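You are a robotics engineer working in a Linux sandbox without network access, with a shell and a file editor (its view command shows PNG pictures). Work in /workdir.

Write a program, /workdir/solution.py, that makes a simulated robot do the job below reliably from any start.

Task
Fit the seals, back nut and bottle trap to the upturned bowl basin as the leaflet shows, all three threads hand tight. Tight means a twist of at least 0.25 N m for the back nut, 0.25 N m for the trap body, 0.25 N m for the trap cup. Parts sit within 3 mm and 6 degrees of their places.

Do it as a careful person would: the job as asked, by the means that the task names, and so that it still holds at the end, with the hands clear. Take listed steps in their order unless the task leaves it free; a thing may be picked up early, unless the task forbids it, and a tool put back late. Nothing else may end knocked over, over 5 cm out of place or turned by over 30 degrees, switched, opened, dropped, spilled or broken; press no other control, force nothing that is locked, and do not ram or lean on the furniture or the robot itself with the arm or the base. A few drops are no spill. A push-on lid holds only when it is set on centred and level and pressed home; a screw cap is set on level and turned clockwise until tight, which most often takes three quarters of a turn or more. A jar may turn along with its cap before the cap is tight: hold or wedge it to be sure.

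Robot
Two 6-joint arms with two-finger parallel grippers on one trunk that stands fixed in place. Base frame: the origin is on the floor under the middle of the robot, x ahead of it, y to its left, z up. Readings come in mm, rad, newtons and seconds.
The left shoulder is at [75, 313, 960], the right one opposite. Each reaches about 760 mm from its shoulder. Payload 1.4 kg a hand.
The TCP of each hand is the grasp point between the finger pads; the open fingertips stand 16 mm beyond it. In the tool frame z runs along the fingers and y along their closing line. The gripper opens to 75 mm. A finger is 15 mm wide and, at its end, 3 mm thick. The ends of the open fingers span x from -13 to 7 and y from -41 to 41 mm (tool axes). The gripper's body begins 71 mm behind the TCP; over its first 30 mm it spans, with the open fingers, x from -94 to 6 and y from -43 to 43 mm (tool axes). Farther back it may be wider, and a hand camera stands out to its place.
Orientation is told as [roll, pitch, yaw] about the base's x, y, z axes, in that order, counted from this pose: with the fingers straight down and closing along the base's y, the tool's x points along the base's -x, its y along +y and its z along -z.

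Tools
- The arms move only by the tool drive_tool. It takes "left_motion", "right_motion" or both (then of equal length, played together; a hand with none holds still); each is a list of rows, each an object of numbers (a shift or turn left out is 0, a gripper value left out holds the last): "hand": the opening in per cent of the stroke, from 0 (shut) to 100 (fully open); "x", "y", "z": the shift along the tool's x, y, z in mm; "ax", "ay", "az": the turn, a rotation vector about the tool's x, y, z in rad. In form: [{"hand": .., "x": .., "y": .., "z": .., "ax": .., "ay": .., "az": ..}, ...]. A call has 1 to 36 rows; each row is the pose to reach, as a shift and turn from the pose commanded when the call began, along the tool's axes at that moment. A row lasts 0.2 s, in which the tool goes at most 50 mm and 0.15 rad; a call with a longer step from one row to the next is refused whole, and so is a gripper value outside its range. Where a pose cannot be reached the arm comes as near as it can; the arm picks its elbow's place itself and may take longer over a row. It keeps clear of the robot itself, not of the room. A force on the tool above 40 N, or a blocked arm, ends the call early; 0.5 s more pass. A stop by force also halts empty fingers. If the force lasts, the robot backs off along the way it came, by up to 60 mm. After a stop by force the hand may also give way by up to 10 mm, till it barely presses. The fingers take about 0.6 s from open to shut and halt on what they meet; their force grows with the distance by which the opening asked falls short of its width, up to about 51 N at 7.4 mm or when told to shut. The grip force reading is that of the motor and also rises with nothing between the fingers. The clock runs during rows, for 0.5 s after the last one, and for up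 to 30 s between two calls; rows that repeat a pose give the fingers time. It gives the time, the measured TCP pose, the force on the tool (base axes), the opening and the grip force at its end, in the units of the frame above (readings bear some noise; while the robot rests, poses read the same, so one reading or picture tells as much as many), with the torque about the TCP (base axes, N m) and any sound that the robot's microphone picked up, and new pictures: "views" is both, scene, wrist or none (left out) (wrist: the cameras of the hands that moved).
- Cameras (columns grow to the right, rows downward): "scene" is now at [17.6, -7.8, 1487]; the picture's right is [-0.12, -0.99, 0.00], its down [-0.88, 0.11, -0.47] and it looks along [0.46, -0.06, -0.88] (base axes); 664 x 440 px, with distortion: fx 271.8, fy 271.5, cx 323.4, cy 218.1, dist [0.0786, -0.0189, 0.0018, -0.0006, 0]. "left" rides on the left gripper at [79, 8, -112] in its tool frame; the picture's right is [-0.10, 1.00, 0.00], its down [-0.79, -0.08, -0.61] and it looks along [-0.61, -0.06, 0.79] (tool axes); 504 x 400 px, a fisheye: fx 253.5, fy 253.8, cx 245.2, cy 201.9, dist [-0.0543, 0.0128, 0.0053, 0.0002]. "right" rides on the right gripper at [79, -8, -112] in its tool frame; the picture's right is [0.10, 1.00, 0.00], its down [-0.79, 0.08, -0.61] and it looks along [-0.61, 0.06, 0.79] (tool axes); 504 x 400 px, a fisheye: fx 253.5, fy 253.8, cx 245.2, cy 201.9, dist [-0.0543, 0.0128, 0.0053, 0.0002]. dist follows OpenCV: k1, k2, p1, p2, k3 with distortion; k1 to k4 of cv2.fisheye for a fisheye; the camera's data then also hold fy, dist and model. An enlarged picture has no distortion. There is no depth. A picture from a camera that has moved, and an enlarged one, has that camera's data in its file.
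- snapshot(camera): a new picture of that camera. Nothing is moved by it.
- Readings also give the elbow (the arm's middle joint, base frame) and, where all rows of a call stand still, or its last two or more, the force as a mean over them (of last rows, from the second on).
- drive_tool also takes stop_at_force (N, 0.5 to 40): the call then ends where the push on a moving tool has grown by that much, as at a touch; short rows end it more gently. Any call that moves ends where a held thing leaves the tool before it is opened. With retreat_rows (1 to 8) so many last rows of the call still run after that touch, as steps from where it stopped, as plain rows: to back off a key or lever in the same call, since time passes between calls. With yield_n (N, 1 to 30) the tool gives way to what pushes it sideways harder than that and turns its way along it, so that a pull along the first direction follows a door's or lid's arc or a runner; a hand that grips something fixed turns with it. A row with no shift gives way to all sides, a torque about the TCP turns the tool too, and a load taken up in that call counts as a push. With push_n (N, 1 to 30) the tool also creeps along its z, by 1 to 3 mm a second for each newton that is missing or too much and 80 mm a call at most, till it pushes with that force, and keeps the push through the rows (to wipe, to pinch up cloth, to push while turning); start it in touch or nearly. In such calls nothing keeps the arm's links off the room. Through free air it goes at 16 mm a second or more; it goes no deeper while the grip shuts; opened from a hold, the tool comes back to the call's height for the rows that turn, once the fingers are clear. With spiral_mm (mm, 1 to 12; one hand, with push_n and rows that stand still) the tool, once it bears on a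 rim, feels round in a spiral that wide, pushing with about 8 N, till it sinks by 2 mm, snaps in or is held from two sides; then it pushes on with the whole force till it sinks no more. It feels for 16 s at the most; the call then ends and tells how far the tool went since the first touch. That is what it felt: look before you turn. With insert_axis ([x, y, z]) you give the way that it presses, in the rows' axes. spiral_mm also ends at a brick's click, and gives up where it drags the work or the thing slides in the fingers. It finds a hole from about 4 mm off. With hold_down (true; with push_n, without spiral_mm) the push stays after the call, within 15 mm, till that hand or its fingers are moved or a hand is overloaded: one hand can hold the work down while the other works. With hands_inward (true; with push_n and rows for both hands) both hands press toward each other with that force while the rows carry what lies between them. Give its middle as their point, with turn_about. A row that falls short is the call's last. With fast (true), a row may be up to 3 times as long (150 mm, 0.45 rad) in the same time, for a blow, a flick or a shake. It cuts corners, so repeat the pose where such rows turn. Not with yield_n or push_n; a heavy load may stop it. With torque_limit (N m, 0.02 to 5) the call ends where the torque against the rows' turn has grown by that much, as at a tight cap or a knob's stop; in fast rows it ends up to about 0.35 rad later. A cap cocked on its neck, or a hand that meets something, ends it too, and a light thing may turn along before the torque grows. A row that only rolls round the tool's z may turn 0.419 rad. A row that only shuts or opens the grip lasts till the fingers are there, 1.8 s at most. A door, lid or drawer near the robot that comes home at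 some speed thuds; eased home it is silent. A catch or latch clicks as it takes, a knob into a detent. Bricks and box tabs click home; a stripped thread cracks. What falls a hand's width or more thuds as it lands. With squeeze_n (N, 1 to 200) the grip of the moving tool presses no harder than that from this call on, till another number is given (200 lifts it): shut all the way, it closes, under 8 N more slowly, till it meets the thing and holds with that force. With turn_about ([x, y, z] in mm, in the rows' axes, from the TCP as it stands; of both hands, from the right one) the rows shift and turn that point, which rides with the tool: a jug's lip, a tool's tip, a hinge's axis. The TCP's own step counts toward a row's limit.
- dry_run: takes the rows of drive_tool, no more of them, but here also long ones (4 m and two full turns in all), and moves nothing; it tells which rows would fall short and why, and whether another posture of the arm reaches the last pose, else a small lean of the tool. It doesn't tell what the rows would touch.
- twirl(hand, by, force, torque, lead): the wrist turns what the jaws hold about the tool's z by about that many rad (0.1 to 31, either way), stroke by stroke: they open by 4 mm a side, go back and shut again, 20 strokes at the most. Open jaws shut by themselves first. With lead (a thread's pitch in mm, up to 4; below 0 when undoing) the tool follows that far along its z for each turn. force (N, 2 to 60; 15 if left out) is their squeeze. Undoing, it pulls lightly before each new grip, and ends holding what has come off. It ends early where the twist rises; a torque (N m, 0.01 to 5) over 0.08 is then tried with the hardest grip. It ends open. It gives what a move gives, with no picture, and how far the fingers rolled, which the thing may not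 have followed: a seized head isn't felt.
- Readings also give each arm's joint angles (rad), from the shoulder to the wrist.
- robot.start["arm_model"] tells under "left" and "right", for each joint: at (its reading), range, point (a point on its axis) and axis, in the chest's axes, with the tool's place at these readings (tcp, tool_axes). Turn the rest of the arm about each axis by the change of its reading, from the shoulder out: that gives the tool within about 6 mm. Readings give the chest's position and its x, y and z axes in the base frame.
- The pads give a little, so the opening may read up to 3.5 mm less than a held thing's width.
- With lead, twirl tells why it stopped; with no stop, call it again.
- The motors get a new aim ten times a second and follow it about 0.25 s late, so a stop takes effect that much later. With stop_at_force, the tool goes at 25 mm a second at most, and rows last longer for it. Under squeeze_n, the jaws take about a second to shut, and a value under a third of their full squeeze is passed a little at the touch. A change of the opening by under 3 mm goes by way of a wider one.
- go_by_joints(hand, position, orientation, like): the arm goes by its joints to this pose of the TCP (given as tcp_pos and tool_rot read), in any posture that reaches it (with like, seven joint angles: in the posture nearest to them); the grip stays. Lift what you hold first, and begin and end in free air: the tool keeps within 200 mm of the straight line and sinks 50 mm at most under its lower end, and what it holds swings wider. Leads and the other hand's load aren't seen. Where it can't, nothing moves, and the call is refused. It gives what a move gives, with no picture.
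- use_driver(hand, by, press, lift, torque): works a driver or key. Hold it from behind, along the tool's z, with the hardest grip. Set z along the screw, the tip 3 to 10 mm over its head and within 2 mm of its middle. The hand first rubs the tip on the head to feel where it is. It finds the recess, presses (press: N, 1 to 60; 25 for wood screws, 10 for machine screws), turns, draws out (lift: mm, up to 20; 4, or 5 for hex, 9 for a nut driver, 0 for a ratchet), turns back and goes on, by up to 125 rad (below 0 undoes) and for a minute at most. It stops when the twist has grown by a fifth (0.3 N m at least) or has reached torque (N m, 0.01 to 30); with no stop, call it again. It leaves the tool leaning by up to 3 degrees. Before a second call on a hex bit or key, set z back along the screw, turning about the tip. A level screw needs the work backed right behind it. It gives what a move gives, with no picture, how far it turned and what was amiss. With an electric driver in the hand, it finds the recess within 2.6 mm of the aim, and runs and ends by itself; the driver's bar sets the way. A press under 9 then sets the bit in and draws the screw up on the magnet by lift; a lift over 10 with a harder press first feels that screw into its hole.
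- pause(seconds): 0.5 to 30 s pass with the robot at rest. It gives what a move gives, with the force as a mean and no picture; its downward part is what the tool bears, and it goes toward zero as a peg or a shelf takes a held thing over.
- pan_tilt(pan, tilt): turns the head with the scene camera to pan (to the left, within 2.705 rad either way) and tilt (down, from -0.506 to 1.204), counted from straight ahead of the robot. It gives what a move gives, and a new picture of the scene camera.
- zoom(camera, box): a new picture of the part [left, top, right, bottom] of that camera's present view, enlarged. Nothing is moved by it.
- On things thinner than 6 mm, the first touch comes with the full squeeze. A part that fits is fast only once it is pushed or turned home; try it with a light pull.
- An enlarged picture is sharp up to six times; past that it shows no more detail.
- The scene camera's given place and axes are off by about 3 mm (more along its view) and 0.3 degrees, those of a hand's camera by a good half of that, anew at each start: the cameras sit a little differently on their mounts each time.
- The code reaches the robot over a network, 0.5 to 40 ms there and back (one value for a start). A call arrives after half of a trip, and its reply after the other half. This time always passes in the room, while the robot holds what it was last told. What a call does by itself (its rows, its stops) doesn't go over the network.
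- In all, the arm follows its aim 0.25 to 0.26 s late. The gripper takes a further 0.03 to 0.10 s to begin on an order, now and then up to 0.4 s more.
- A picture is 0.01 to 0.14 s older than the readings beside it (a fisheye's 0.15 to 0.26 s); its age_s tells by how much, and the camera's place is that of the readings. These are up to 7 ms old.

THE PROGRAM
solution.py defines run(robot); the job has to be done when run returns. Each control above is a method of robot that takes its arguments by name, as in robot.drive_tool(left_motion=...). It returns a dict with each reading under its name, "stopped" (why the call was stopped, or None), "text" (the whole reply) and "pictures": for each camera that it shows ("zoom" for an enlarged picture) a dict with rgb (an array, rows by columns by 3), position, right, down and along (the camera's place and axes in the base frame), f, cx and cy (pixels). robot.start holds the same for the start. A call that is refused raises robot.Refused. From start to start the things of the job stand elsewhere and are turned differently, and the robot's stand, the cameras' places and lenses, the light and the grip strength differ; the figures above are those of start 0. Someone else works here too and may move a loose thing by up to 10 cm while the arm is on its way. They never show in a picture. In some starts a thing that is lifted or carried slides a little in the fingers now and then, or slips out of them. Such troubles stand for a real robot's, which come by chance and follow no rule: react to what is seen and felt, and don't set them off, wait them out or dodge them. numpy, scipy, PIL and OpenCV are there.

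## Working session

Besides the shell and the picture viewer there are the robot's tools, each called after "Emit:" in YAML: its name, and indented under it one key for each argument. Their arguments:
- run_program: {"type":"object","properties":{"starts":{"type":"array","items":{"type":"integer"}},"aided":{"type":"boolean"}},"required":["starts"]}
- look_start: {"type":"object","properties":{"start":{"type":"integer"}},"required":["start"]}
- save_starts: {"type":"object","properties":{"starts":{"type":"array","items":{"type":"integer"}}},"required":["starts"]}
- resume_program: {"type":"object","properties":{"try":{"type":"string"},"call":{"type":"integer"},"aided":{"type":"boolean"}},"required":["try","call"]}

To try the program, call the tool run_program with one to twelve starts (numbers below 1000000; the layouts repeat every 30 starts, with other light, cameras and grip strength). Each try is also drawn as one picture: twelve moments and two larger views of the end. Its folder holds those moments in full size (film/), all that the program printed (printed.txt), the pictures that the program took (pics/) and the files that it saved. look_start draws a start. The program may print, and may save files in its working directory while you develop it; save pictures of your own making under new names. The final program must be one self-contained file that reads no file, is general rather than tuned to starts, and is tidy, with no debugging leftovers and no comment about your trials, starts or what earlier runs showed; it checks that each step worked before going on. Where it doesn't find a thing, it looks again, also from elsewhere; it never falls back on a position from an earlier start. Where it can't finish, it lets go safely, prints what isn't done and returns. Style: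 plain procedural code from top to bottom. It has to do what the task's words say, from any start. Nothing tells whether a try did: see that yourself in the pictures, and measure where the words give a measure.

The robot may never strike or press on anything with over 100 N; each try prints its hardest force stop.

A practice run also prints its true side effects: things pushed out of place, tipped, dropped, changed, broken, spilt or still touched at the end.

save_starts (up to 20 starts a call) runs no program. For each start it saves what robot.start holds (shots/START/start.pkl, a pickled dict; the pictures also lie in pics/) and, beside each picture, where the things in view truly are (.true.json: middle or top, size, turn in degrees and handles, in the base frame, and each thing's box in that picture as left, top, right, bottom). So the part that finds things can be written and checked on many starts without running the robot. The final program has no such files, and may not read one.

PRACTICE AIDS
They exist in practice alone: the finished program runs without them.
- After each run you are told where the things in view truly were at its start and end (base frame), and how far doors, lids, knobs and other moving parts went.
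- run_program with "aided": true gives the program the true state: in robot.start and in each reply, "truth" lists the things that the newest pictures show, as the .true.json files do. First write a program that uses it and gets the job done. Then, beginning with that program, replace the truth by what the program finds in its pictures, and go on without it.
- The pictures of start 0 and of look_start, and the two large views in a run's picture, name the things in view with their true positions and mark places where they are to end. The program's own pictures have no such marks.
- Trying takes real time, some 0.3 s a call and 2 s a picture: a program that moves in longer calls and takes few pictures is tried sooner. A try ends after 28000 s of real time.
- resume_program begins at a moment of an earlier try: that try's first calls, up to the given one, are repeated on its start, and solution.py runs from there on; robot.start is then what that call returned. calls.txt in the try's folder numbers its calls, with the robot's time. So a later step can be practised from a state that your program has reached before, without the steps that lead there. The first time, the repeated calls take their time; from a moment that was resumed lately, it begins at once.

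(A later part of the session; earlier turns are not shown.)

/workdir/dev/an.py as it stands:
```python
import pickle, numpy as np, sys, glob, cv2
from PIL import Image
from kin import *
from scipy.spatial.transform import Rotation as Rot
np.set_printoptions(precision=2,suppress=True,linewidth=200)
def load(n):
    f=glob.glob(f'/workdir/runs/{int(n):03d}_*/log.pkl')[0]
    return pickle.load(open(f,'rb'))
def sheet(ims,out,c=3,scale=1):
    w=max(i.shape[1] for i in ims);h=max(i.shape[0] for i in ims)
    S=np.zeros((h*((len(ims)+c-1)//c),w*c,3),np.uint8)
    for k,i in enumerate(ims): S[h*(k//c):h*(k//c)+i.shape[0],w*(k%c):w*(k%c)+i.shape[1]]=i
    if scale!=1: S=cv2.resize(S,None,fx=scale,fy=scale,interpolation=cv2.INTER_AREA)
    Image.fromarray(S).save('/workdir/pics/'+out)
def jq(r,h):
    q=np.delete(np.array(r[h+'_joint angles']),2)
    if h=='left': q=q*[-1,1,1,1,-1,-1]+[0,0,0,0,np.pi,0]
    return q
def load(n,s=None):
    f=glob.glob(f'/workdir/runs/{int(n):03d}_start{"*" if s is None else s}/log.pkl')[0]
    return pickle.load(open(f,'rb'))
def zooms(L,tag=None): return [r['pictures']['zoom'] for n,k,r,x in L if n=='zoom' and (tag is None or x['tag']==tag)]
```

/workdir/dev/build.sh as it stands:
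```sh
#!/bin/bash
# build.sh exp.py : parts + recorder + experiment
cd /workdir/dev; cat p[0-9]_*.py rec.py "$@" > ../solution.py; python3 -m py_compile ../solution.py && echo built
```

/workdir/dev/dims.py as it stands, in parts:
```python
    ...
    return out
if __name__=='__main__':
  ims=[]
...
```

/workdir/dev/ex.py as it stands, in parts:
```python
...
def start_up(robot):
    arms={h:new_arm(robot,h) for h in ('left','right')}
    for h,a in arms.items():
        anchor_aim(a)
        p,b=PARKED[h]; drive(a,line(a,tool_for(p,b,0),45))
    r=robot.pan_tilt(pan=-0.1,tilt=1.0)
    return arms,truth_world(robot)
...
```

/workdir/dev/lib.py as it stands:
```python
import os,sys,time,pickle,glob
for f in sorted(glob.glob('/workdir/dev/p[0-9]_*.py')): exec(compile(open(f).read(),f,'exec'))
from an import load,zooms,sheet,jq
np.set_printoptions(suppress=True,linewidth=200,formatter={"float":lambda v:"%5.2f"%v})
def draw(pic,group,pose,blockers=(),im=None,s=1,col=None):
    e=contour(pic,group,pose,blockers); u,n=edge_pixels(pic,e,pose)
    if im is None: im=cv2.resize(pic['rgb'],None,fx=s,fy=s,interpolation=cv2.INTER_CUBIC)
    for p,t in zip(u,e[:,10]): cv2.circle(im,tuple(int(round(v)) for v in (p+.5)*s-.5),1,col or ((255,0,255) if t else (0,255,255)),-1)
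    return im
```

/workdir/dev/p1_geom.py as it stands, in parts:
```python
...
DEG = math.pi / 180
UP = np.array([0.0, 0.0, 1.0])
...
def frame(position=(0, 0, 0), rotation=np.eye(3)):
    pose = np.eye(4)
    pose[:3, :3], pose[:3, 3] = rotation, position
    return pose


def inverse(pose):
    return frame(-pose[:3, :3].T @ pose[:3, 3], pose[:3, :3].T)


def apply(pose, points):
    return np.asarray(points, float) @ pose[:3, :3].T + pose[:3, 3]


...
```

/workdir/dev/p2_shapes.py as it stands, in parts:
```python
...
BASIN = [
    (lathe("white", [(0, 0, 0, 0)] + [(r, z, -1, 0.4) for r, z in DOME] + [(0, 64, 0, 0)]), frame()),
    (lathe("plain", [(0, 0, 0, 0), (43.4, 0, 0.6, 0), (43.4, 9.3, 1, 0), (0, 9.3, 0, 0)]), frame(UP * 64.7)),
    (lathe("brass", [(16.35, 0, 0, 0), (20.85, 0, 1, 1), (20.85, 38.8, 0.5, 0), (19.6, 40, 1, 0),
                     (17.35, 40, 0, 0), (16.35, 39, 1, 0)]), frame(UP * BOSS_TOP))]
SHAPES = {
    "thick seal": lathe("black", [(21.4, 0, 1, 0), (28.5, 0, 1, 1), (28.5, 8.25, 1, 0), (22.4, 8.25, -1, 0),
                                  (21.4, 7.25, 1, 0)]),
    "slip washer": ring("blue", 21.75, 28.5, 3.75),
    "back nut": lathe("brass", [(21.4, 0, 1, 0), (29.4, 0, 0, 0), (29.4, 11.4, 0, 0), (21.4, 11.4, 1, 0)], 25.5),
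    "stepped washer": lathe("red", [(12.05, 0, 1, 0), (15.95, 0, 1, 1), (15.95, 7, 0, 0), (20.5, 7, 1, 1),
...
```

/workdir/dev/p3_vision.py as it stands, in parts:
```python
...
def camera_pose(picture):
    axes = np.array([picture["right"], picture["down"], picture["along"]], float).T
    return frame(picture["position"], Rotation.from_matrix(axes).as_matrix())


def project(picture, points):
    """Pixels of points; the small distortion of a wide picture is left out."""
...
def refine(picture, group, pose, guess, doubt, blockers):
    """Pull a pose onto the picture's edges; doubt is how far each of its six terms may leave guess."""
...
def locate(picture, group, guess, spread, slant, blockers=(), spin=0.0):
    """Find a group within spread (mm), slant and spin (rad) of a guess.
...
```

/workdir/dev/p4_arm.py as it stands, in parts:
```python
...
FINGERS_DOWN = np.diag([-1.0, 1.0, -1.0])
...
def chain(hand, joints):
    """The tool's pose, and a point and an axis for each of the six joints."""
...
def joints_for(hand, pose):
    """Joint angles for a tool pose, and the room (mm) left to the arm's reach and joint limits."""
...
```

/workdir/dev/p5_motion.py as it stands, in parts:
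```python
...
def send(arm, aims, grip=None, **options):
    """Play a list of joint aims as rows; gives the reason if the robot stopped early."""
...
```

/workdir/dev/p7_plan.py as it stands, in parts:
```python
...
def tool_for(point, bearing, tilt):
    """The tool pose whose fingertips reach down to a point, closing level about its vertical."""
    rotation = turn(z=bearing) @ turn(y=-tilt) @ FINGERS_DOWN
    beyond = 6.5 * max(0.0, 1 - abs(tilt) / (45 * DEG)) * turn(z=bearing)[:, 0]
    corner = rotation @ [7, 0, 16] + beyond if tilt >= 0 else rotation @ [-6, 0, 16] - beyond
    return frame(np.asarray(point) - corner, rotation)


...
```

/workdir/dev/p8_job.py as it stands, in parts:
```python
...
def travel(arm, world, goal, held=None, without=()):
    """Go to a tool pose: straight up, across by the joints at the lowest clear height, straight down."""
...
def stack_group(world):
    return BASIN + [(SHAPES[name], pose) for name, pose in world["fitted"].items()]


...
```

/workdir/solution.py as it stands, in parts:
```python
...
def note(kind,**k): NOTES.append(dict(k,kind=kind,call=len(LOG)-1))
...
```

Emit:
run_program:
  starts: [7]
  aided: true

```text
start 7: the program ran to its end; ended at 416 s after 251 calls; force stops 0; side effects: wt nut is still touched; picture: runs/011_start7/film.png
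truly, at the start (base frame, mm): thick seal middle [674.0, 319.0, 729.0], turned 10.0 degrees; slip washer middle [469.0, 308.0, 742.0], turned -86.0 degrees; stepped washer middle [473.0, 233.0, 745.0], turned -86.0 degrees; dip tube middle [364.0, -259.0, 756.0], turned 67.0 degrees; cup seal middle [478.0, 158.0, 742.0], turned -86.0 degrees; back nut middle [376.0, 229.0, 731.0], turned 11.0 degrees; trap body middle [578.0, -234.0, 758.0], turned 170.0 degrees; trap cup middle [571.0, -371.0, 751.0], turned -106.0 degrees; bowl basin middle [535.0, -50.0, 782.0], turned -90.0 degrees; washer board middle [473.0, 233.0, 732.0], turned -86.0 degrees
truly, at the end (base frame, mm): thick seal middle [579.0, -63.0, 827.0], turned 97.0 degrees; slip washer middle [576.0, -61.0, 846.0], turned -69.0 degrees; stepped washer middle [473.0, 233.0, 745.0], turned -86.0 degrees; dip tube middle [364.0, -259.0, 756.0], turned 67.0 degrees; cup seal middle [478.0, 158.0, 742.0], turned -86.0 degrees; back nut middle [542.0, -51.0, 850.0], turned -9.0 degrees; trap body middle [578.0, -234.0, 758.0], turned 170.0 degrees; trap cup middle [571.0, -371.0, 751.0], turned -106.0 degrees; bowl basin middle [535.0, -50.0, 782.0], turned -90.0 degrees; leaflet middle [801.0, 18.0, 858.0], turned -96.0 degrees; washer board middle [473.0, 233.0, 732.0], turned -86.0 degrees
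sher (np.float64(0.14053662593668334), 'left') [ 35. -51. -40.]
  part slip washer [-1.51  2.33 -4.33] [ 0.1   0.24 -0.  ] 0.88
  part slip washer [-0.41  0.39  0.32] [0.03 0.06 0.  ] 0.88
  grip 54.9 34.6 [ 0.09 -0.65  0.54]
  held [ 0.27  0.12 -0.88] [-0.19  0.1   0.14] 0.88 54.9
  stack [4.59 0.63 0.46] [-0.36 -0.12] 0.52
  held [0.03 0.02 0.06] [ 0.04 -0.04 -0.03] 0.87 54.9
  off [-5.14 -5.78 20.41] [-0.09 -0.05]
  stack [-4.29 -1.78 -0.94] [0.09 0.14] 0.48
  held [ 0.29 -0.42 -0.21] [-0.08 -0.24  0.06] 0.75 54.9
  off [ 7.58 -0.51  5.8 ] [-1.57  1.09]
  stack [-1.58 -0.07 -0.48] [-0.08  0.34] 0.48
  held [0.07 0.04 0.03] [-0.03 -0.21  0.02] 0.76 54.9
  off [ 6.88 -1.53  5.14] [-2.06  1.02]
  stack [0.27 0.12 0.53] [ 0.09 -0.04] 0.48
  held [ 0.1   0.04 -0.1 ] [ 0.02 -0.13 -0.02] 0.75 54.9
  off [ 7.07 -1.49  4.98] [-2.41  1.52]
  stack [-0.39 -0.58 -0.44] [-0.05  0.03] 0.49
  held [0.01 0.01 0.02] [ 0.02 -0.09 -0.01] 0.76 54.9
  off [ 6.86 -1.8   4.9 ] [-2.53  1.49]
  truth ('slip washer', [543.0, -52.0, 847.0], -75.0, 3, [843.0, 851.0])
  down [ 7.94 -2.31 12.22]
  truth ('slip washer', [543.0, -52.0, 847.0], -75.0, 2, [844.0, 851.0])
  down [ 8.67 -2.78 17.99]
  truth ('slip washer', [546.0, -54.0, 847.0], -75.0, 3, [843.0, 851.0])
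  down [20.53 -8.55 31.8 ]
  truth ('slip washer', [560.0, -59.0, 848.0], -74.0, 7, [841.0, 854.0])
  truth ('slip washer', [561.0, -58.0, 847.0], -74.0, 14, [835.0, 858.0])
back nut (np.float64(0.518904464997021), 'left') [ 35. 341. -40.]
  part back nut [-1.87  3.13 -0.73] [ 0.4   0.43 -1.54] 0.93
  part back nut [ 0.12 -0.32  0.65] [ 0.13 -0.1  -0.01] 0.93
  grip 50.3 34.2 [ 0.56 -0.03  1.07]
  held [-2.73 -0.06 -0.1 ] [-0.22 -0.45 -0.09] 0.84 50.3
  stack [ 2.62 -1.68  0.99] [-0.4  -0.23] 0.45
  held [ 0.15  0.03 -0.13] [ 0.04  0.02 -0.12] 0.84 50.3
  off [-3.65  4.34 14.3 ] [ 0.67 -0.68]
  stack [-2.79  1.3  -2.18] [0.26 0.2 ] 0.43
  held [ 0.08 -0.16  0.12] [-0.07 -0.13  0.01] 0.84 50.3
  off [ 4.86 -2.76  5.19] [-0.76  0.46]
  stack [3.33 1.14 0.7 ] [ 0.04 -0.33] 0.43
  held [-0.    0.04  0.02] [ 0.06 -0.11 -0.04] 0.83 50.3
  off [ 1.91 -5.01  4.92] [-0.82  0.93]
  stack [-5.21 -2.74 -1.38] [-0.   0.4] 0.44
  held [ 0.08 -0.12 -0.05] [-0.01  0.01  0.09] 0.84 50.3
  off [ 7.48 -0.16  5.06] [-1.4   0.76]
  stack [4.25 2.71 1.26] [-0.02 -0.24] 0.44
  held [0.01 0.07 0.01] [ 0.06 -0.11 -0.19] 0.82 50.3
  off [ 1.01 -6.    4.53] [-1.44  1.32]
  truth ('back nut', [542.0, -51.0, 850.0], -9.0, 2, [843.0, 858.0])
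CALL 251
```

```bash
cd /workdir/dev; head -42 ../runs/011_start7/printed.txt; cat > vn.py <<'EOF'
# vn.py run start out idx... : show notes (with overlay)
from lib import *
def notes(r,s): return pickle.load(open(f'/workdir/runs/{int(r):03d}_start{s}/notes.pkl','rb'))
def render(n,over=True):
    pic=n['pic']; im=pic['rgb'].copy()
    if over and 'seen' in n:
        B=[({'tint':'plain','opening':n['opening']},n['tool'])] if 'tool' in n else []
        G=stack_group({'fitted':n['fitted']}) if n['kind']=='stack' else [(SHAPES[n['name']],frame())]
        im=draw(pic,G,n['seen'],B)
    cv2.putText(im,f"{n.get('i')} {n['kind']} {n.get('name',n.get('tag',''))} {n.get('q',0):.2f}",(4,16),0,.55,(255,255,0),2)
    return im
if __name__=='__main__':
    N=notes(sys.argv[1],sys.argv[2])
    for i,n in enumerate(N): n['i']=i
    if len(sys.argv)==3: print([(i,n['kind'],n.get('name',n.get('tag',''))[:6]) for i,n in enumerate(N)]); sys.exit()
    ids=sys.argv[3:]
    ims=[render(N[int(a.rstrip('r'))],not a.endswith('r')) for a in ids]
    sheet(ims,'a.png',3 if len(ims)<=9 else 4,1 if len(ims)<=6 else .8 if len(ims)<=9 else .7)
EOF
python3 vn.py 11 7
```

```text
thick seal (np.float64(-0.04620206734208656), 'left') [ 50. -10.   0.]
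  stack [  0.93 -12.67   4.79] [-2.85  0.2 ] 0.77
  stack [-9.88 -4.83 -0.73] [0.15 1.5 ] 0.65
  stack [ 3.83 -2.38  1.67] [-0.79 -0.3 ] 0.81
  part thick seal [-1.94 -1.34 -1.01] [ 0.59 -0.67 -0.  ] 0.76
  part thick seal [-1.    5.14 -0.63] [-0.15 -0.06  0.  ] 0.73
  grip 55.7 34.2 [ 0.16  0.56 -0.17]
  held [ 0.94  0.77 -4.28] [-0.21  0.74  0.24] 0.76 55.7
  stack [2.69 1.6  1.01] [-0.2   0.46] 0.69
  held [ 0.26  0.08 -0.2 ] [ 0.1   0.17 -0.13] 0.72 55.7
  off [-6.39 -5.28 16.6 ] [ 0.02 -0.1 ]
  stack [-3.71 -6.54  0.26] [-0.4  -0.15] 0.63
  held [ 0.52 -1.72 -0.58] [-0.41 -0.49  0.5 ] 0.7 55.7
  off [ 2.4   3.42 -0.4 ] [-0.21 -1.04]
  stack [ 2.56  4.56 -0.29] [0.26 0.06] 0.64
  held [-0.47  2.05  0.35] [ 0.46  0.47 -0.56] 0.75 55.7
  off [-1.51 -1.85  0.51] [0.53 0.93]
  stack [-0.24 -1.25  1.03] [ 0.04 -0.21] 0.65
  held [-0.04  0.21  0.03] [-0.05  0.16  0.06] 0.73 55.7
  off [ 1.6   1.76 -0.44] [ 0.21 -0.13]
  stack [-5.38 -0.32 -2.58] [0.59 0.37] 0.61
  held [-0.24 -0.72  0.31] [-0.08  0.12  0.09] 0.68 55.7
  off [4.66 1.23 2.49] [-0.11  0.23]
  truth ('thick seal', [540.0, -50.0, 844.0], 21.0, 1, [839.0, 849.0])
  down [ 2.18 -1.81  5.73]
  truth ('thick seal', [544.0, -53.0, 844.0], 20.0, 0, [839.0, 848.0])
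  down [ 3.17 -2.77 12.95]
  truth ('thick seal', [545.0, -54.0, 844.0], 20.0, 0, [839.0, 848.0])
  down [11.48 -3.29 37.47]
  truth ('thick seal', [552.0, -56.0, 844.0], 21.0, 1, [839.0, 849.0])
  truth ('thick seal', [551.0, -56.0, 827.0], 49.0, 71, [788.0, 867.0])
slip washer (np.float64(0.14053662593668334), 'left') [ 35. -51. -40.]
  part slip washer [-1.51  2.33 -4.33] [ 0.1   0.24 -0.  ] 0.88
  part slip washer [-0.41  0.39  0.32] [0.03 0.06 0.  ] 0.88
  grip 54.9 34.6 [ 0.09 -0.65  0.54]
  held [ 0.27  0.12 -0.88] [-0.19  0.1   0.14] 0.88 54.9
  stack [4.59 0.63 0.46] [-0.36 -0.12] 0.52
  held [0.03 0.02 0.06] [ 0.04 -0.04 -0.03] 0.87 54.9
  off [-5.14 -5.78 20.41] [-0.09 -0.05]
  stack [-4.29 -1.78 -0.94] [0.09 0.14] 0.48
  held [ 0.29 -0.42 -0.21] [-0.08 -0.24  0.06] 0.75 54.9
  off [ 7.58 -0.51  5.8 ] [-1.57  1.09]
[(0, 'stack', ''), (1, 'stack', ''), (2, 'stack', ''), (3, 'part', 'thick '), (4, 'part', 'thick '), (5, 'held', 'thick '), (6, 'stack', ''), (7, 'held', 'thick '), (8, 'stack', ''), (9, 'held', 'thick '), (10, 'stack', ''), (11, 'held', 'thick '), (12, 'stack', ''), (13, 'held', 'thick '), (14, 'stack', ''), (15, 'held', 'thick '), (16, 'snap', 'thick '), (17, 'snap', 'thick '), (18, 'snap', 'thick '), (19, 'snap', 'thick '), (20, 'part', 'slip w'), (21, 'part', 'slip w'), (22, 'held', 'slip w'), (23, 'stack', ''), (24, 'held', 'slip w'), (25, 'stack', ''), (26, 'held', 'slip w'), (27, 'stack', ''), (28, 'held', 'slip w'), (29, 'stack', ''), (30, 'held', 'slip w'), (31, 'stack', ''), (32, 'held', 'slip w'), (33, 'snap', 'slip w'), (34, 'snap', 'slip w'), (35, 'snap', 'slip w'), (36, 'snap', 'slip w'), (37, 'part', 'back n'), (38, 'part', 'back n'), (39, 'held', 'back n'), (40, 'stack', ''), (41, 'held', 'back n'), (42, 'stack', ''), (43, 'held', 'back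 n'), (44, 'stack', ''), (45, 'held', 'back n'), (46, 'stack', ''), (47, 'held', 'back n'), (48, 'stack', ''), (49, 'held', 'back n'), (50, 'state', '')]
```

```bash
cd /workdir/dev; python3 vn.py 11 7 1 4 6 8 10 14 15 16r 17r
```

```text
(no output)
```

View /workdir/pics/a.png

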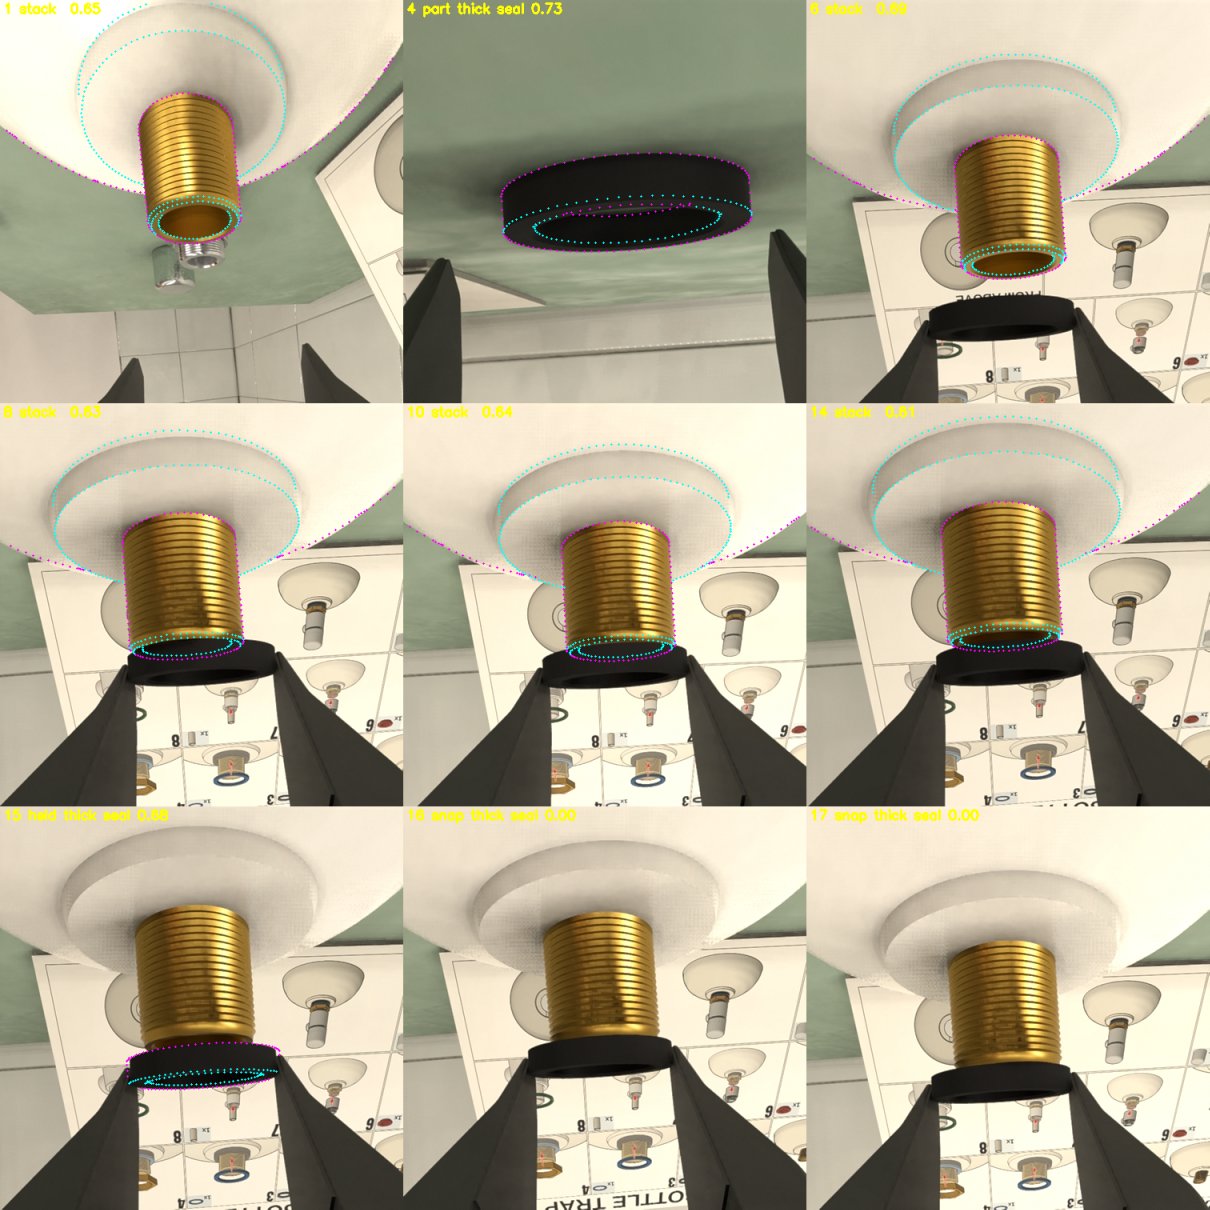

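```bash
cd /workdir/dev; cat > t3.py <<'EOF'
from lib import *
from vn import notes
N=notes(11,7); L=load(11,7)
st=L[0][2]; h='left'
T=frame(st[h+'_tcp_pos'],Rotation.from_euler('xyz',st[h+'_tool_rot']).as_matrix()@FINGERS_DOWN); M=inverse(T)@camera_pose(st['pictures'][h])
byc={}
for i,n in enumerate(N):
    if n['kind'] in('stack','part'): byc[n['call']]=n
lo,hi=N[3]['call']-1,N[14]['call']
q0=None
for c,(nm,k,r,x) in enumerate(L):
    if nm=='drive_tool' and 'left_motion' in k:
        q=jq(r,h)
        if lo<=c<=hi: print(c,len(k['left_motion']),np.degrees(q-q0))
        q0=q
    if nm=='zoom' and c in byc and lo<=c<=hi:
        n=byc[c]; rel=inverse(camera_pose(n['pic']))@n['seen']
        a=chain(h,q0)[0]@M@rel; b=camera_pose(r['pictures']['zoom'])@rel
        top=apply(a,UP*(114 if n['kind']=='stack' else 0)); top2=apply(b,UP*(114 if n['kind']=='stack' else 0))
        print('      LOOK',n['kind'],top,top2,np.degrees(a[:2,2]))
EOF
python3 t3.py
```

```text
13 22 [47.50  7.79 23.95 -44.40 39.13 41.31]
      LOOK part [677.68 312.40 731.03] [676.75 312.80 731.48] [-1.59  2.73]
15 7 [-0.80  3.21  0.34 -3.50 -0.40  0.00]
      LOOK part [676.04 315.39 729.83] [676.00 315.26 730.93] [-1.61  2.65]
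17 7 [ 0.80  1.49 -0.11 -1.72  0.57  0.63]
18 4 [ 0.00  0.00  0.00 -0.11  0.00  0.00]
19 8 [-0.06 -3.90  0.97  3.90  0.00 -0.11]
21 30 [-48.64 -9.97 -10.20 27.62 -42.97 -41.48]
      LOOK stack [539.25 -55.98 846.40] [538.66 -55.90 846.84] [-1.08  4.49]
23 8 [ 1.15  1.66  0.80 -2.92  0.46  0.40]
24 4 [ 0.06  0.00  0.23 -0.17  0.00  0.00]
25 4 [ 0.00  0.00  0.00 -0.40  0.00  0.00]
26 4 [ 0.00  0.00 -0.11  0.69  0.00  0.00]
27 4 [ 0.11  0.00  0.00  0.17  0.00  0.00]
28 4 [ 0.11  0.00  0.00  0.00  0.11  0.00]
29 4 [ 0.00  0.00  0.00  0.00  0.11  0.00]
30 4 [-0.11  0.00  0.00  0.00  0.00  0.00]
31 4 [-0.11  0.00  0.00  0.00  0.11  0.00]
32 4 [-0.17  0.00  0.00  0.00  0.00  0.17]
33 4 [-0.11  0.00  0.00  0.00  0.00  0.00]
34 4 [-0.11  0.00  0.00  0.00 -0.40  0.00]
35 4 [ 0.34  0.11  0.00  0.00 -0.11  0.00]
      LOOK stack [537.67 -57.71 846.19] [536.79 -58.13 847.10] [-1.22  4.42]
37 4 [-0.23 -0.11  0.00  0.11  0.52 -1.09]
38 4 [-0.11  0.00 -0.17  0.52  0.06 -0.52]
39 4 [-0.17 -0.06  0.00 -0.40  0.52  0.00]
40 4 [ 0.00  0.06  0.00 -0.80 -0.40  0.00]
41 4 [ 0.00  0.00  0.00  0.97 -0.29  0.00]
      LOOK stack [537.86 -56.80 846.00] [537.42 -56.73 846.43] [-1.13  4.54]
43 4 [ 0.40  0.11  0.00 -0.97 -0.23  1.09]
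44 4 [ 0.11  0.00  0.00  0.69 -0.40  0.00]
45 4 [ 0.00  0.00  0.00  0.00  0.52  0.11]
46 4 [-0.11  0.00  0.00  0.00  0.00  0.00]
47 4 [-0.11  0.00  0.00  0.00  0.00  0.40]
48 4 [-0.17  0.00  0.00  0.00 -0.11 -0.52]
49 4 [-0.23  0.11  0.00  0.00 -0.46 -0.29]
50 4 [ 0.11  0.00 -0.23  0.00 -0.34  0.00]
51 4 [ 0.11  0.11  0.00  0.00  0.11  0.00]
52 4 [ 0.29  0.00  0.00 -0.11  0.00  0.00]
53 4 [-0.11  0.00  0.00  0.11 -0.11  0.00]
54 4 [-0.11  0.00  0.00  0.00  0.11  0.00]
      LOOK stack [538.48 -56.72 846.66] [537.70 -56.28 847.01] [-1.33  4.55]
56 4 [-0.06  0.00  0.00  0.00  0.11  0.00]
57 4 [-0.11 -0.11  0.00  0.29  0.17  0.00]
58 4 [-0.23  0.00  0.00 -1.09  0.34 -0.11]
59 4 [ 0.00  0.00  0.00  0.63 -0.40  0.00]
60 4 [ 0.00  0.00  0.00  0.00 -0.34  0.00]
61 4 [-0.17  0.00  0.00  0.86 -0.17  0.00]
62 4 [ 0.29  0.00  0.00 -0.80 -0.11  0.00]
63 4 [ 0.11  0.00  0.00 -0.17 -0.17  0.00]
64 4 [ 0.17  0.00  0.00 -0.40  0.00  0.00]
65 4 [-0.46  0.00  0.00  0.52  0.57  0.00]
66 4 [-0.23  0.00  0.00  0.69  0.00  0.00]
67 4 [ 0.63  0.00  0.00 -0.97 -0.17  0.00]
      LOOK stack [536.90 -58.54 846.24] [535.98 -59.18 847.17] [-1.38  4.50]
```

```bash
cd /workdir/dev; cat > e4.py <<'EOF'
def main(robot):
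    arms,world=start_up(robot)
    a=arms['right']; top=world['basin'][:3,3]+UP*114
    travel(a,world,tool_for(top+UP*35,0.3,30*DEG))
    def shot(j,tag):
        r=robot.zoom(camera='right',box=[150,20,350,220]); note('shot',j=j,tag=tag,rgb=r['pictures']['zoom']['rgb'],pic=r['pictures']['zoom'],aim=a['aim'].copy(),read=a['read'].copy())
    for j,lag in ((0,.38),(4,.7),(3,.8),(5,.65)):
        e=np.eye(6)[j]*DEG
        c=a['read']+a['lag'].mean(0); send(a,[c]*2); shot(j,'c')
        for s in (1,-1):
            c=c+s*e*1.5; send(a,[c+s*e*lag]*4); shot(j,'moved')
            for f in (.5,0,-.3,-.6,0):
                send(a,[c+s*e*lag*f]*2); shot(j,str(f))
        for s in (1,1,1,-1,-1,-1,-1):
            c[j]=a['read'][j]; send(a,[c+s*e*(lag+.35)]*3+[c+s*e*.2]); shot(j,'pulse')
EOF
./build.sh ex.py e4.py
```

```text
built
```

Emit:
run_program:
  starts: [7,3]
  aided: true

```text
start 7: the program ran to its end; ended at 111 s after 166 calls; force stops 0; side effects: none; picture: runs/012_start7/film.png
truly, at the start (base frame, mm): thick seal middle [674.0, 319.0, 729.0], turned 10.0 degrees; slip washer middle [469.0, 308.0, 742.0], turned -86.0 degrees; stepped washer middle [473.0, 233.0, 745.0], turned -86.0 degrees; dip tube middle [364.0, -259.0, 756.0], turned 67.0 degrees; cup seal middle [478.0, 158.0, 742.0], turned -86.0 degrees; back nut middle [376.0, 229.0, 731.0], turned 11.0 degrees; trap body middle [578.0, -234.0, 758.0], turned 170.0 degrees; trap cup middle [571.0, -371.0, 751.0], turned -106.0 degrees; bowl basin middle [535.0, -50.0, 782.0], turned -90.0 degrees; washer board middle [473.0, 233.0, 732.0], turned -86.0 degrees
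truly, at the end (base frame, mm): thick seal middle [674.0, 319.0, 729.0], turned 10.0 degrees; slip washer middle [469.0, 308.0, 742.0], turned -86.0 degrees; stepped washer middle [473.0, 233.0, 745.0], turned -86.0 degrees; dip tube middle [364.0, -259.0, 756.0], turned 67.0 degrees; cup seal middle [478.0, 158.0, 742.0], turned -86.0 degrees; back nut middle [376.0, 229.0, 731.0], turned 11.0 degrees; trap body middle [578.0, -234.0, 758.0], turned 170.0 degrees; trap cup middle [571.0, -371.0, 751.0], turned -106.0 degrees; bowl basin middle [535.0, -50.0, 782.0], turned -90.0 degrees; leaflet middle [801.0, 18.0, 858.0], turned -96.0 degrees; washer board middle [473.0, 233.0, 732.0], turned -86.0 degrees

start 3: the program ran to its end; ended at 106 s after 166 calls; force stops 0; side effects: none; picture: runs/012_start3/film.png
truly, at the start (base frame, mm): thick seal middle [363.0, 267.0, 729.0], turned 111.0 degrees; slip washer middle [493.0, 230.0, 742.0], turned -90.0 degrees; stepped washer middle [493.0, 155.0, 745.0], turned -90.0 degrees; dip tube middle [531.0, -361.0, 756.0], turned -78.0 degrees; cup seal middle [492.0, 80.0, 742.0], turned -90.0 degrees; back nut middle [623.0, 81.0, 731.0], turned -108.0 degrees; trap body middle [607.0, -295.0, 758.0], turned -173.0 degrees; trap cup middle [463.0, -281.0, 751.0], turned 127.0 degrees; bowl basin middle [535.0, -100.0, 782.0], turned -90.0 degrees; washer board middle [493.0, 155.0, 732.0], turned -90.0 degrees
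truly, at the end (base frame, mm): thick seal middle [363.0, 267.0, 729.0], turned 111.0 degrees; slip washer middle [493.0, 230.0, 742.0], turned -90.0 degrees; stepped washer middle [493.0, 155.0, 745.0], turned -90.0 degrees; dip tube middle [531.0, -361.0, 756.0], turned -78.0 degrees; cup seal middle [492.0, 80.0, 742.0], turned -90.0 degrees; back nut middle [623.0, 81.0, 731.0], turned -108.0 degrees; trap body middle [607.0, -295.0, 758.0], turned -173.0 degrees; trap cup middle [463.0, -281.0, 751.0], turned 127.0 degrees; bowl basin middle [535.0, -100.0, 782.0], turned -90.0 degrees; washer board middle [493.0, 155.0, 732.0], turned -90.0 degrees; leaflet middle [863.0, -46.0, 858.0], turned -85.0 degrees
```

```bash
cd /workdir/dev; cat > t4.py <<'EOF'
from lib import *
from vn import notes
for s in (7,3):
  N=notes(12,s); st=load(12,s)[0][2]; h='right'
  T=frame(st[h+'_tcp_pos'],Rotation.from_euler('xyz',st[h+'_tool_rot']).as_matrix()@FINGERS_DOWN); M=inverse(T)@camera_pose(st['pictures'][h])
  for j in (0,4,3,5):
    G=[n for n in N if n['j']==j]; ref=G[0]
    g=frame([535,-50 if s==7 else -100,725]); p0,q,_=locate(ref['pic'],BASIN,g,20,5*DEG)
    rel0=inverse(camera_pose(ref['pic']))@p0; W=chain(h,ref['read'])[0]@M@rel0
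    pts=np.array([[0,0,114],[20,0,114],[0,20,74],[-20,-20,74.]])
    def pix(rel): l=apply(rel,pts); return (l[:,:2]/l[:,2:]).ravel()
    Jc=np.array([(pix(inverse(chain(h,ref['read']+e*1e-4)[0]@M)@W)-pix(rel0))/1e-4 for e in np.eye(6)]).T
    out=[]
    for n in G:
        gs=camera_pose(n['pic'])@inverse(chain(h,n['read'])[0]@M)@W
        p,q,_=refine(n['pic'],BASIN,gs,gs,np.array([3,3,3,.01,.01,.01]),[])
        d=pix(inverse(camera_pose(n['pic']))@p)-pix(rel0); t=Jc[:,j]@d/(Jc[:,j]@Jc[:,j])
        out.append((n['aim'][j]-n['read'][j],n['read'][j]-ref['read'][j],t))
    out=np.degrees(out).T
    print(s,'J',j+1,[n['tag'] for n in G] if j==0 and s==7 else ''); print(' lag ',out[0]); print(' read',out[1]); print(' true',out[2]); print(' t-r ',out[2]-out[1])
EOF
python3 t4.py
```

```text
7 J 1 ['c', 'moved', '0.5', '0', '-0.3', '-0.6', '0', 'moved', '0.5', '0', '-0.3', '-0.6', '0', 'pulse', 'pulse', 'pulse', 'pulse', 'pulse', 'pulse', 'pulse']
 lag  [-0.17  0.05 -0.08 -0.16 -0.16 -0.27 -0.16 -0.20 -0.13 -0.05  0.06  0.06  0.06  0.09  0.03 -0.03  0.03 -0.03  0.03 -0.03]
 read [ 0.00  1.66  1.60  1.49  1.38  1.38  1.49 -0.34 -0.23 -0.11 -0.11  0.00 -0.23 -0.11  0.06  0.29  0.06 -0.11 -0.34 -0.52]
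 true [ 0.00  1.50  1.50  1.50  1.50  1.50  1.49 -0.26 -0.26 -0.26 -0.26 -0.14 -0.25 -0.16  0.05  0.24  0.07 -0.22 -0.35 -0.57]
 t-r  [ 0.00 -0.16 -0.10  0.01  0.12  0.12  0.00  0.09 -0.03 -0.15 -0.14 -0.14 -0.02 -0.05 -0.01 -0.05  0.01 -0.11 -0.00 -0.05]
7 J 5 
 lag  [-0.03  0.68  0.27 -0.02 -0.23 -0.32 -0.02 -0.61 -0.26 -0.03  0.18  0.39 -0.03  0.03  0.03  0.09 -0.03  0.03 -0.03  0.09]
 read [ 0.00  1.49  1.55  1.49  1.49  1.38  1.49 -0.11 -0.11  0.00  0.00  0.00  0.00  0.17  0.34  0.46  0.29  0.06 -0.11 -0.40]
 true [-0.00  1.34  1.47  1.47  1.47  1.47  1.47  0.05 -0.01 -0.01 -0.01 -0.00 -0.00  0.22  0.37  0.50  0.33  0.12 -0.09 -0.32]
 t-r  [-0.00 -0.15 -0.08 -0.01 -0.02  0.10 -0.02  0.16  0.11 -0.01 -0.01 -0.00 -0.00  0.05  0.03  0.04  0.04  0.06  0.02  0.08]
7 J 4 
 lag  [-0.01  0.51  0.11 -0.23 -0.47 -0.71 -0.12 -0.98 -0.58 -0.13  0.06  0.30 -0.18 -0.54 -0.49 -0.20  0.20 -0.09  0.20  0.09]
 read [ 0.00  1.78  1.78  1.72  1.72  1.72  1.60  0.17  0.17  0.11  0.17  0.17  0.17  0.92  1.60  2.01  1.60  1.49  1.09  0.80]
 true [ 0.00  1.61  1.67  1.66  1.62  1.61  1.59  0.19  0.18  0.17  0.17  0.16  0.15  0.87  1.47  1.85  1.50  1.43  1.02  0.67]
 t-r  [ 0.00 -0.16 -0.11 -0.06 -0.10 -0.11 -0.02  0.02  0.01  0.05 -0.01 -0.01 -0.02 -0.04 -0.13 -0.16 -0.10 -0.06 -0.07 -0.13]
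7 J 6 
 lag  [ 0.10  0.53  0.20 -0.01 -0.20 -0.28  0.11 -0.55 -0.34 -0.02  0.18  0.37 -0.02 -0.26 -0.32 -0.32  0.03  0.26  0.03 -0.09]
 read [ 0.00  1.72  1.72  1.60  1.60  1.49  1.49  0.00  0.11  0.11  0.11  0.11  0.11  0.57  1.09  1.60  1.38  0.92  0.69  0.57]
 true [-0.00  1.61  1.59  1.57  1.56  1.50  1.43 -0.05 -0.09 -0.09 -0.10 -0.09 -0.09  0.42  0.92  1.43  1.20  0.66  0.49  0.36]
 t-r  [-0.00 -0.11 -0.13 -0.03 -0.04  0.01 -0.06 -0.05 -0.21 -0.21 -0.21 -0.20 -0.20 -0.15 -0.17 -0.18 -0.17 -0.26 -0.20 -0.22]
3 J 1 
 lag  [-0.15  0.12 -0.07 -0.03 -0.08 -0.20 -0.03 -0.30 -0.11 -0.04 -0.04  0.08 -0.04  0.09  0.09  0.03 -0.09 -0.14 -0.09 -0.09]
 read [ 0.00  1.60  1.60  1.38  1.32  1.32  1.38 -0.23 -0.23 -0.11  0.00  0.00 -0.11  0.00  0.11  0.29  0.17  0.11  0.00 -0.11]
 true [ 0.00  1.39  1.36  1.35  1.34  1.34  1.34 -0.20 -0.21 -0.21 -0.21 -0.21 -0.21 -0.19 -0.05  0.08  0.07  0.06 -0.09 -0.09]
 t-r  [ 0.00 -0.22 -0.24 -0.03  0.03  0.02 -0.03  0.03  0.02 -0.10 -0.21 -0.21 -0.10 -0.19 -0.16 -0.21 -0.10 -0.05 -0.09  0.02]
3 J 5 
 lag  [-0.01  0.76  0.41  0.17 -0.04 -0.25  0.17 -0.71 -0.36 -0.13  0.20  0.29 -0.13  0.03  0.09 -0.03 -0.09  0.32  0.32  0.37]
 read [ 0.00  1.43  1.43  1.32  1.32  1.32  1.32  0.00  0.00  0.11  0.00  0.11  0.11  0.29  0.40  0.63  0.52  0.00 -0.52 -1.09]
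 true [ 0.00  1.29  1.30  1.31  1.32  1.32  1.33  0.20  0.14  0.13  0.14  0.14  0.15  0.33  0.49  0.65  0.65  0.07 -0.45 -0.97]
 t-r  [ 0.00 -0.14 -0.13 -0.01 -0.00  0.00  0.01  0.20  0.14  0.02  0.14  0.03  0.03  0.04  0.09  0.02  0.13  0.07  0.06  0.12]
3 J 4 
 lag  [ 0.01  1.10  0.47  0.07 -0.17 -0.41  0.07 -1.02 -0.39  0.01  0.25  0.49 -0.11  0.09  0.20  0.20 -0.20 -0.20 -0.09 -0.09]
 read [ 0.00  1.20  1.43  1.43  1.43  1.43  1.43  0.23  0.00  0.00  0.00  0.00  0.11  0.23  0.23  0.23  0.23  0.23  0.11  0.00]
 true [-0.00  1.10  1.37  1.37  1.37  1.36  1.35  0.20  0.01 -0.00 -0.01 -0.01 -0.01  0.16  0.15  0.15  0.13  0.10  0.05 -0.03]
 t-r  [-0.00 -0.11 -0.06 -0.06 -0.07 -0.07 -0.08 -0.03  0.01 -0.00 -0.01 -0.01 -0.12 -0.07 -0.08 -0.08 -0.10 -0.13 -0.06 -0.03]
3 J 6 
 lag  [-0.03  0.63  0.31  0.09 -0.21 -0.30  0.09 -0.85 -0.41 -0.09  0.11  0.19 -0.20 -0.20 -0.09 -0.14  0.20  0.20 -0.20 -0.20]
 read [ 0.00  1.49  1.49  1.38  1.49  1.38  1.38  0.17  0.06  0.06  0.06  0.17  0.17  0.57  0.86  1.20  0.80  0.40  0.40  0.40]
 true [ 0.00  1.35  1.41  1.40  1.40  1.40  1.40  0.24  0.13  0.15  0.15  0.16  0.17  0.56  0.94  1.24  0.82  0.39  0.39  0.39]
 t-r  [ 0.00 -0.14 -0.08  0.03 -0.09  0.03  0.03  0.07  0.08  0.09  0.10 -0.01 -0.00 -0.01  0.08  0.04  0.02 -0.01 -0.01 -0.01]
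```

```bash
cd /workdir/dev; cat > t5.py <<'EOF'
from lib import *
from vn import notes
s=7
N=notes(12,s); L=load(12,s); h='right'; st=L[0][2]
T=frame(st[h+'_tcp_pos'],Rotation.from_euler('xyz',st[h+'_tool_rot']).as_matrix()@FINGERS_DOWN); M=inverse(T)@camera_pose(st['pictures'][h])
A=[];B=[];C=[]
for n in N:
    r=L[n['call']-1][2]
    T=frame(r[h+'_tcp_pos'],Rotation.from_euler('xyz',r[h+'_tool_rot']).as_matrix()@FINGERS_DOWN)
    A.append(n['read']); B.append(joints_for(h,T)[0]); C.append(joints_for(h,camera_pose(n['pic'])@inverse(M))[0])
A,B,C=map(np.degrees,(A,B,C))
for j in (0,4): 
  for X in (A,B,C): print(j,(X[:,j]-X[0,j])[:20] if j==0 else (X[:,j]-X[20,j])[20:40])
for X in (A,B,C): print('idle J2',(X[:,1]-X[0,1])[:20])
print(np.unique(np.round(np.radians(A[:,4]),3)))
EOF
python3 t5.py
```

```text
0 [ 0.00  1.66  1.60  1.49  1.38  1.38  1.49 -0.34 -0.23 -0.11 -0.11  0.00 -0.23 -0.11  0.06  0.29  0.06 -0.11 -0.34 -0.52]
0 [ 0.00  1.64  1.57  1.41  1.36  1.35  1.43 -0.37 -0.31 -0.18 -0.15 -0.10 -0.25 -0.13  0.07  0.27  0.04 -0.14 -0.37 -0.52]
0 [ 0.00  1.66  1.58  1.45  1.41  1.39  1.46 -0.34 -0.27 -0.15 -0.12 -0.08 -0.22 -0.12  0.08  0.27  0.07 -0.13 -0.37 -0.51]
4 [ 0.00  1.49  1.55  1.49  1.49  1.38  1.49 -0.11 -0.11  0.00  0.00  0.00  0.00  0.17  0.34  0.46  0.29  0.06 -0.11 -0.40]
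4 [ 0.00  1.53  1.50  1.48  1.50  1.40  1.51 -0.01 -0.14 -0.00 -0.00  0.02 -0.02  0.14  0.43  0.48  0.28  0.10 -0.11 -0.28]
4 [ 0.00  1.48  1.57  1.49  1.50  1.43  1.48 -0.06 -0.11 -0.03 -0.03  0.05  0.00  0.21  0.37  0.48  0.26  0.07 -0.15 -0.34]
idle J2 [ 0.00  0.00  0.00  0.00  0.00  0.00  0.00  0.00  0.00  0.00  0.00  0.00  0.00  0.00  0.00  0.00  0.00  0.00  0.00  0.00]
idle J2 [ 0.00 -0.12 -0.07 -0.05 -0.04 -0.01 -0.06  0.00 -0.00 -0.02  0.02  0.03  0.01 -0.01 -0.14 -0.05 -0.06 -0.07 -0.01 -0.03]
idle J2 [ 0.00 -0.05 -0.03 -0.01 -0.01 -0.01 -0.03  0.01  0.02 -0.02  0.03  0.04 -0.05 -0.04 -0.02  0.03 -0.01 -0.01  0.07 -0.00]
[ 1.67  1.67  1.67  1.68  1.68  1.68  1.68  1.68  1.68  1.70  1.70  1.70]
```

```bash
cd /workdir/dev; cat > t6.py <<'EOF'
from lib import *
from vn import notes
ims=[]
for s in (3,7):
  for n in [n for n in notes(8,s) if n['kind']=='fingers'][:3]:
    im=n['pic']['rgb'].copy(); im=(255*(im/255.)**.6).astype(np.uint8)
    for side in(-1,1):
        for p in [(7,0,16),(-6,0,16),(7,3,16),(7,0,0),(7,0,-10),(7,7,-10),(7,0,-30)]:
            u=project(n['pic'],apply(n['tool'],(p[0],side*(n['opening']/2+p[1]),p[2]))); cv2.circle(im,tuple(np.round(u).astype(int)),2,(255,0,0),-1)
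    ims.append(im); print(n['opening'],n['pic']['f'])
sheet(ims,'a.png',3,.9)
EOF
rm ../pics/a.png; python3 t6.py
```

```text
75.3 508.0
55.1 508.0
29.9 508.0
74.8 506.9
54.8 506.9
29.7 506.9
```

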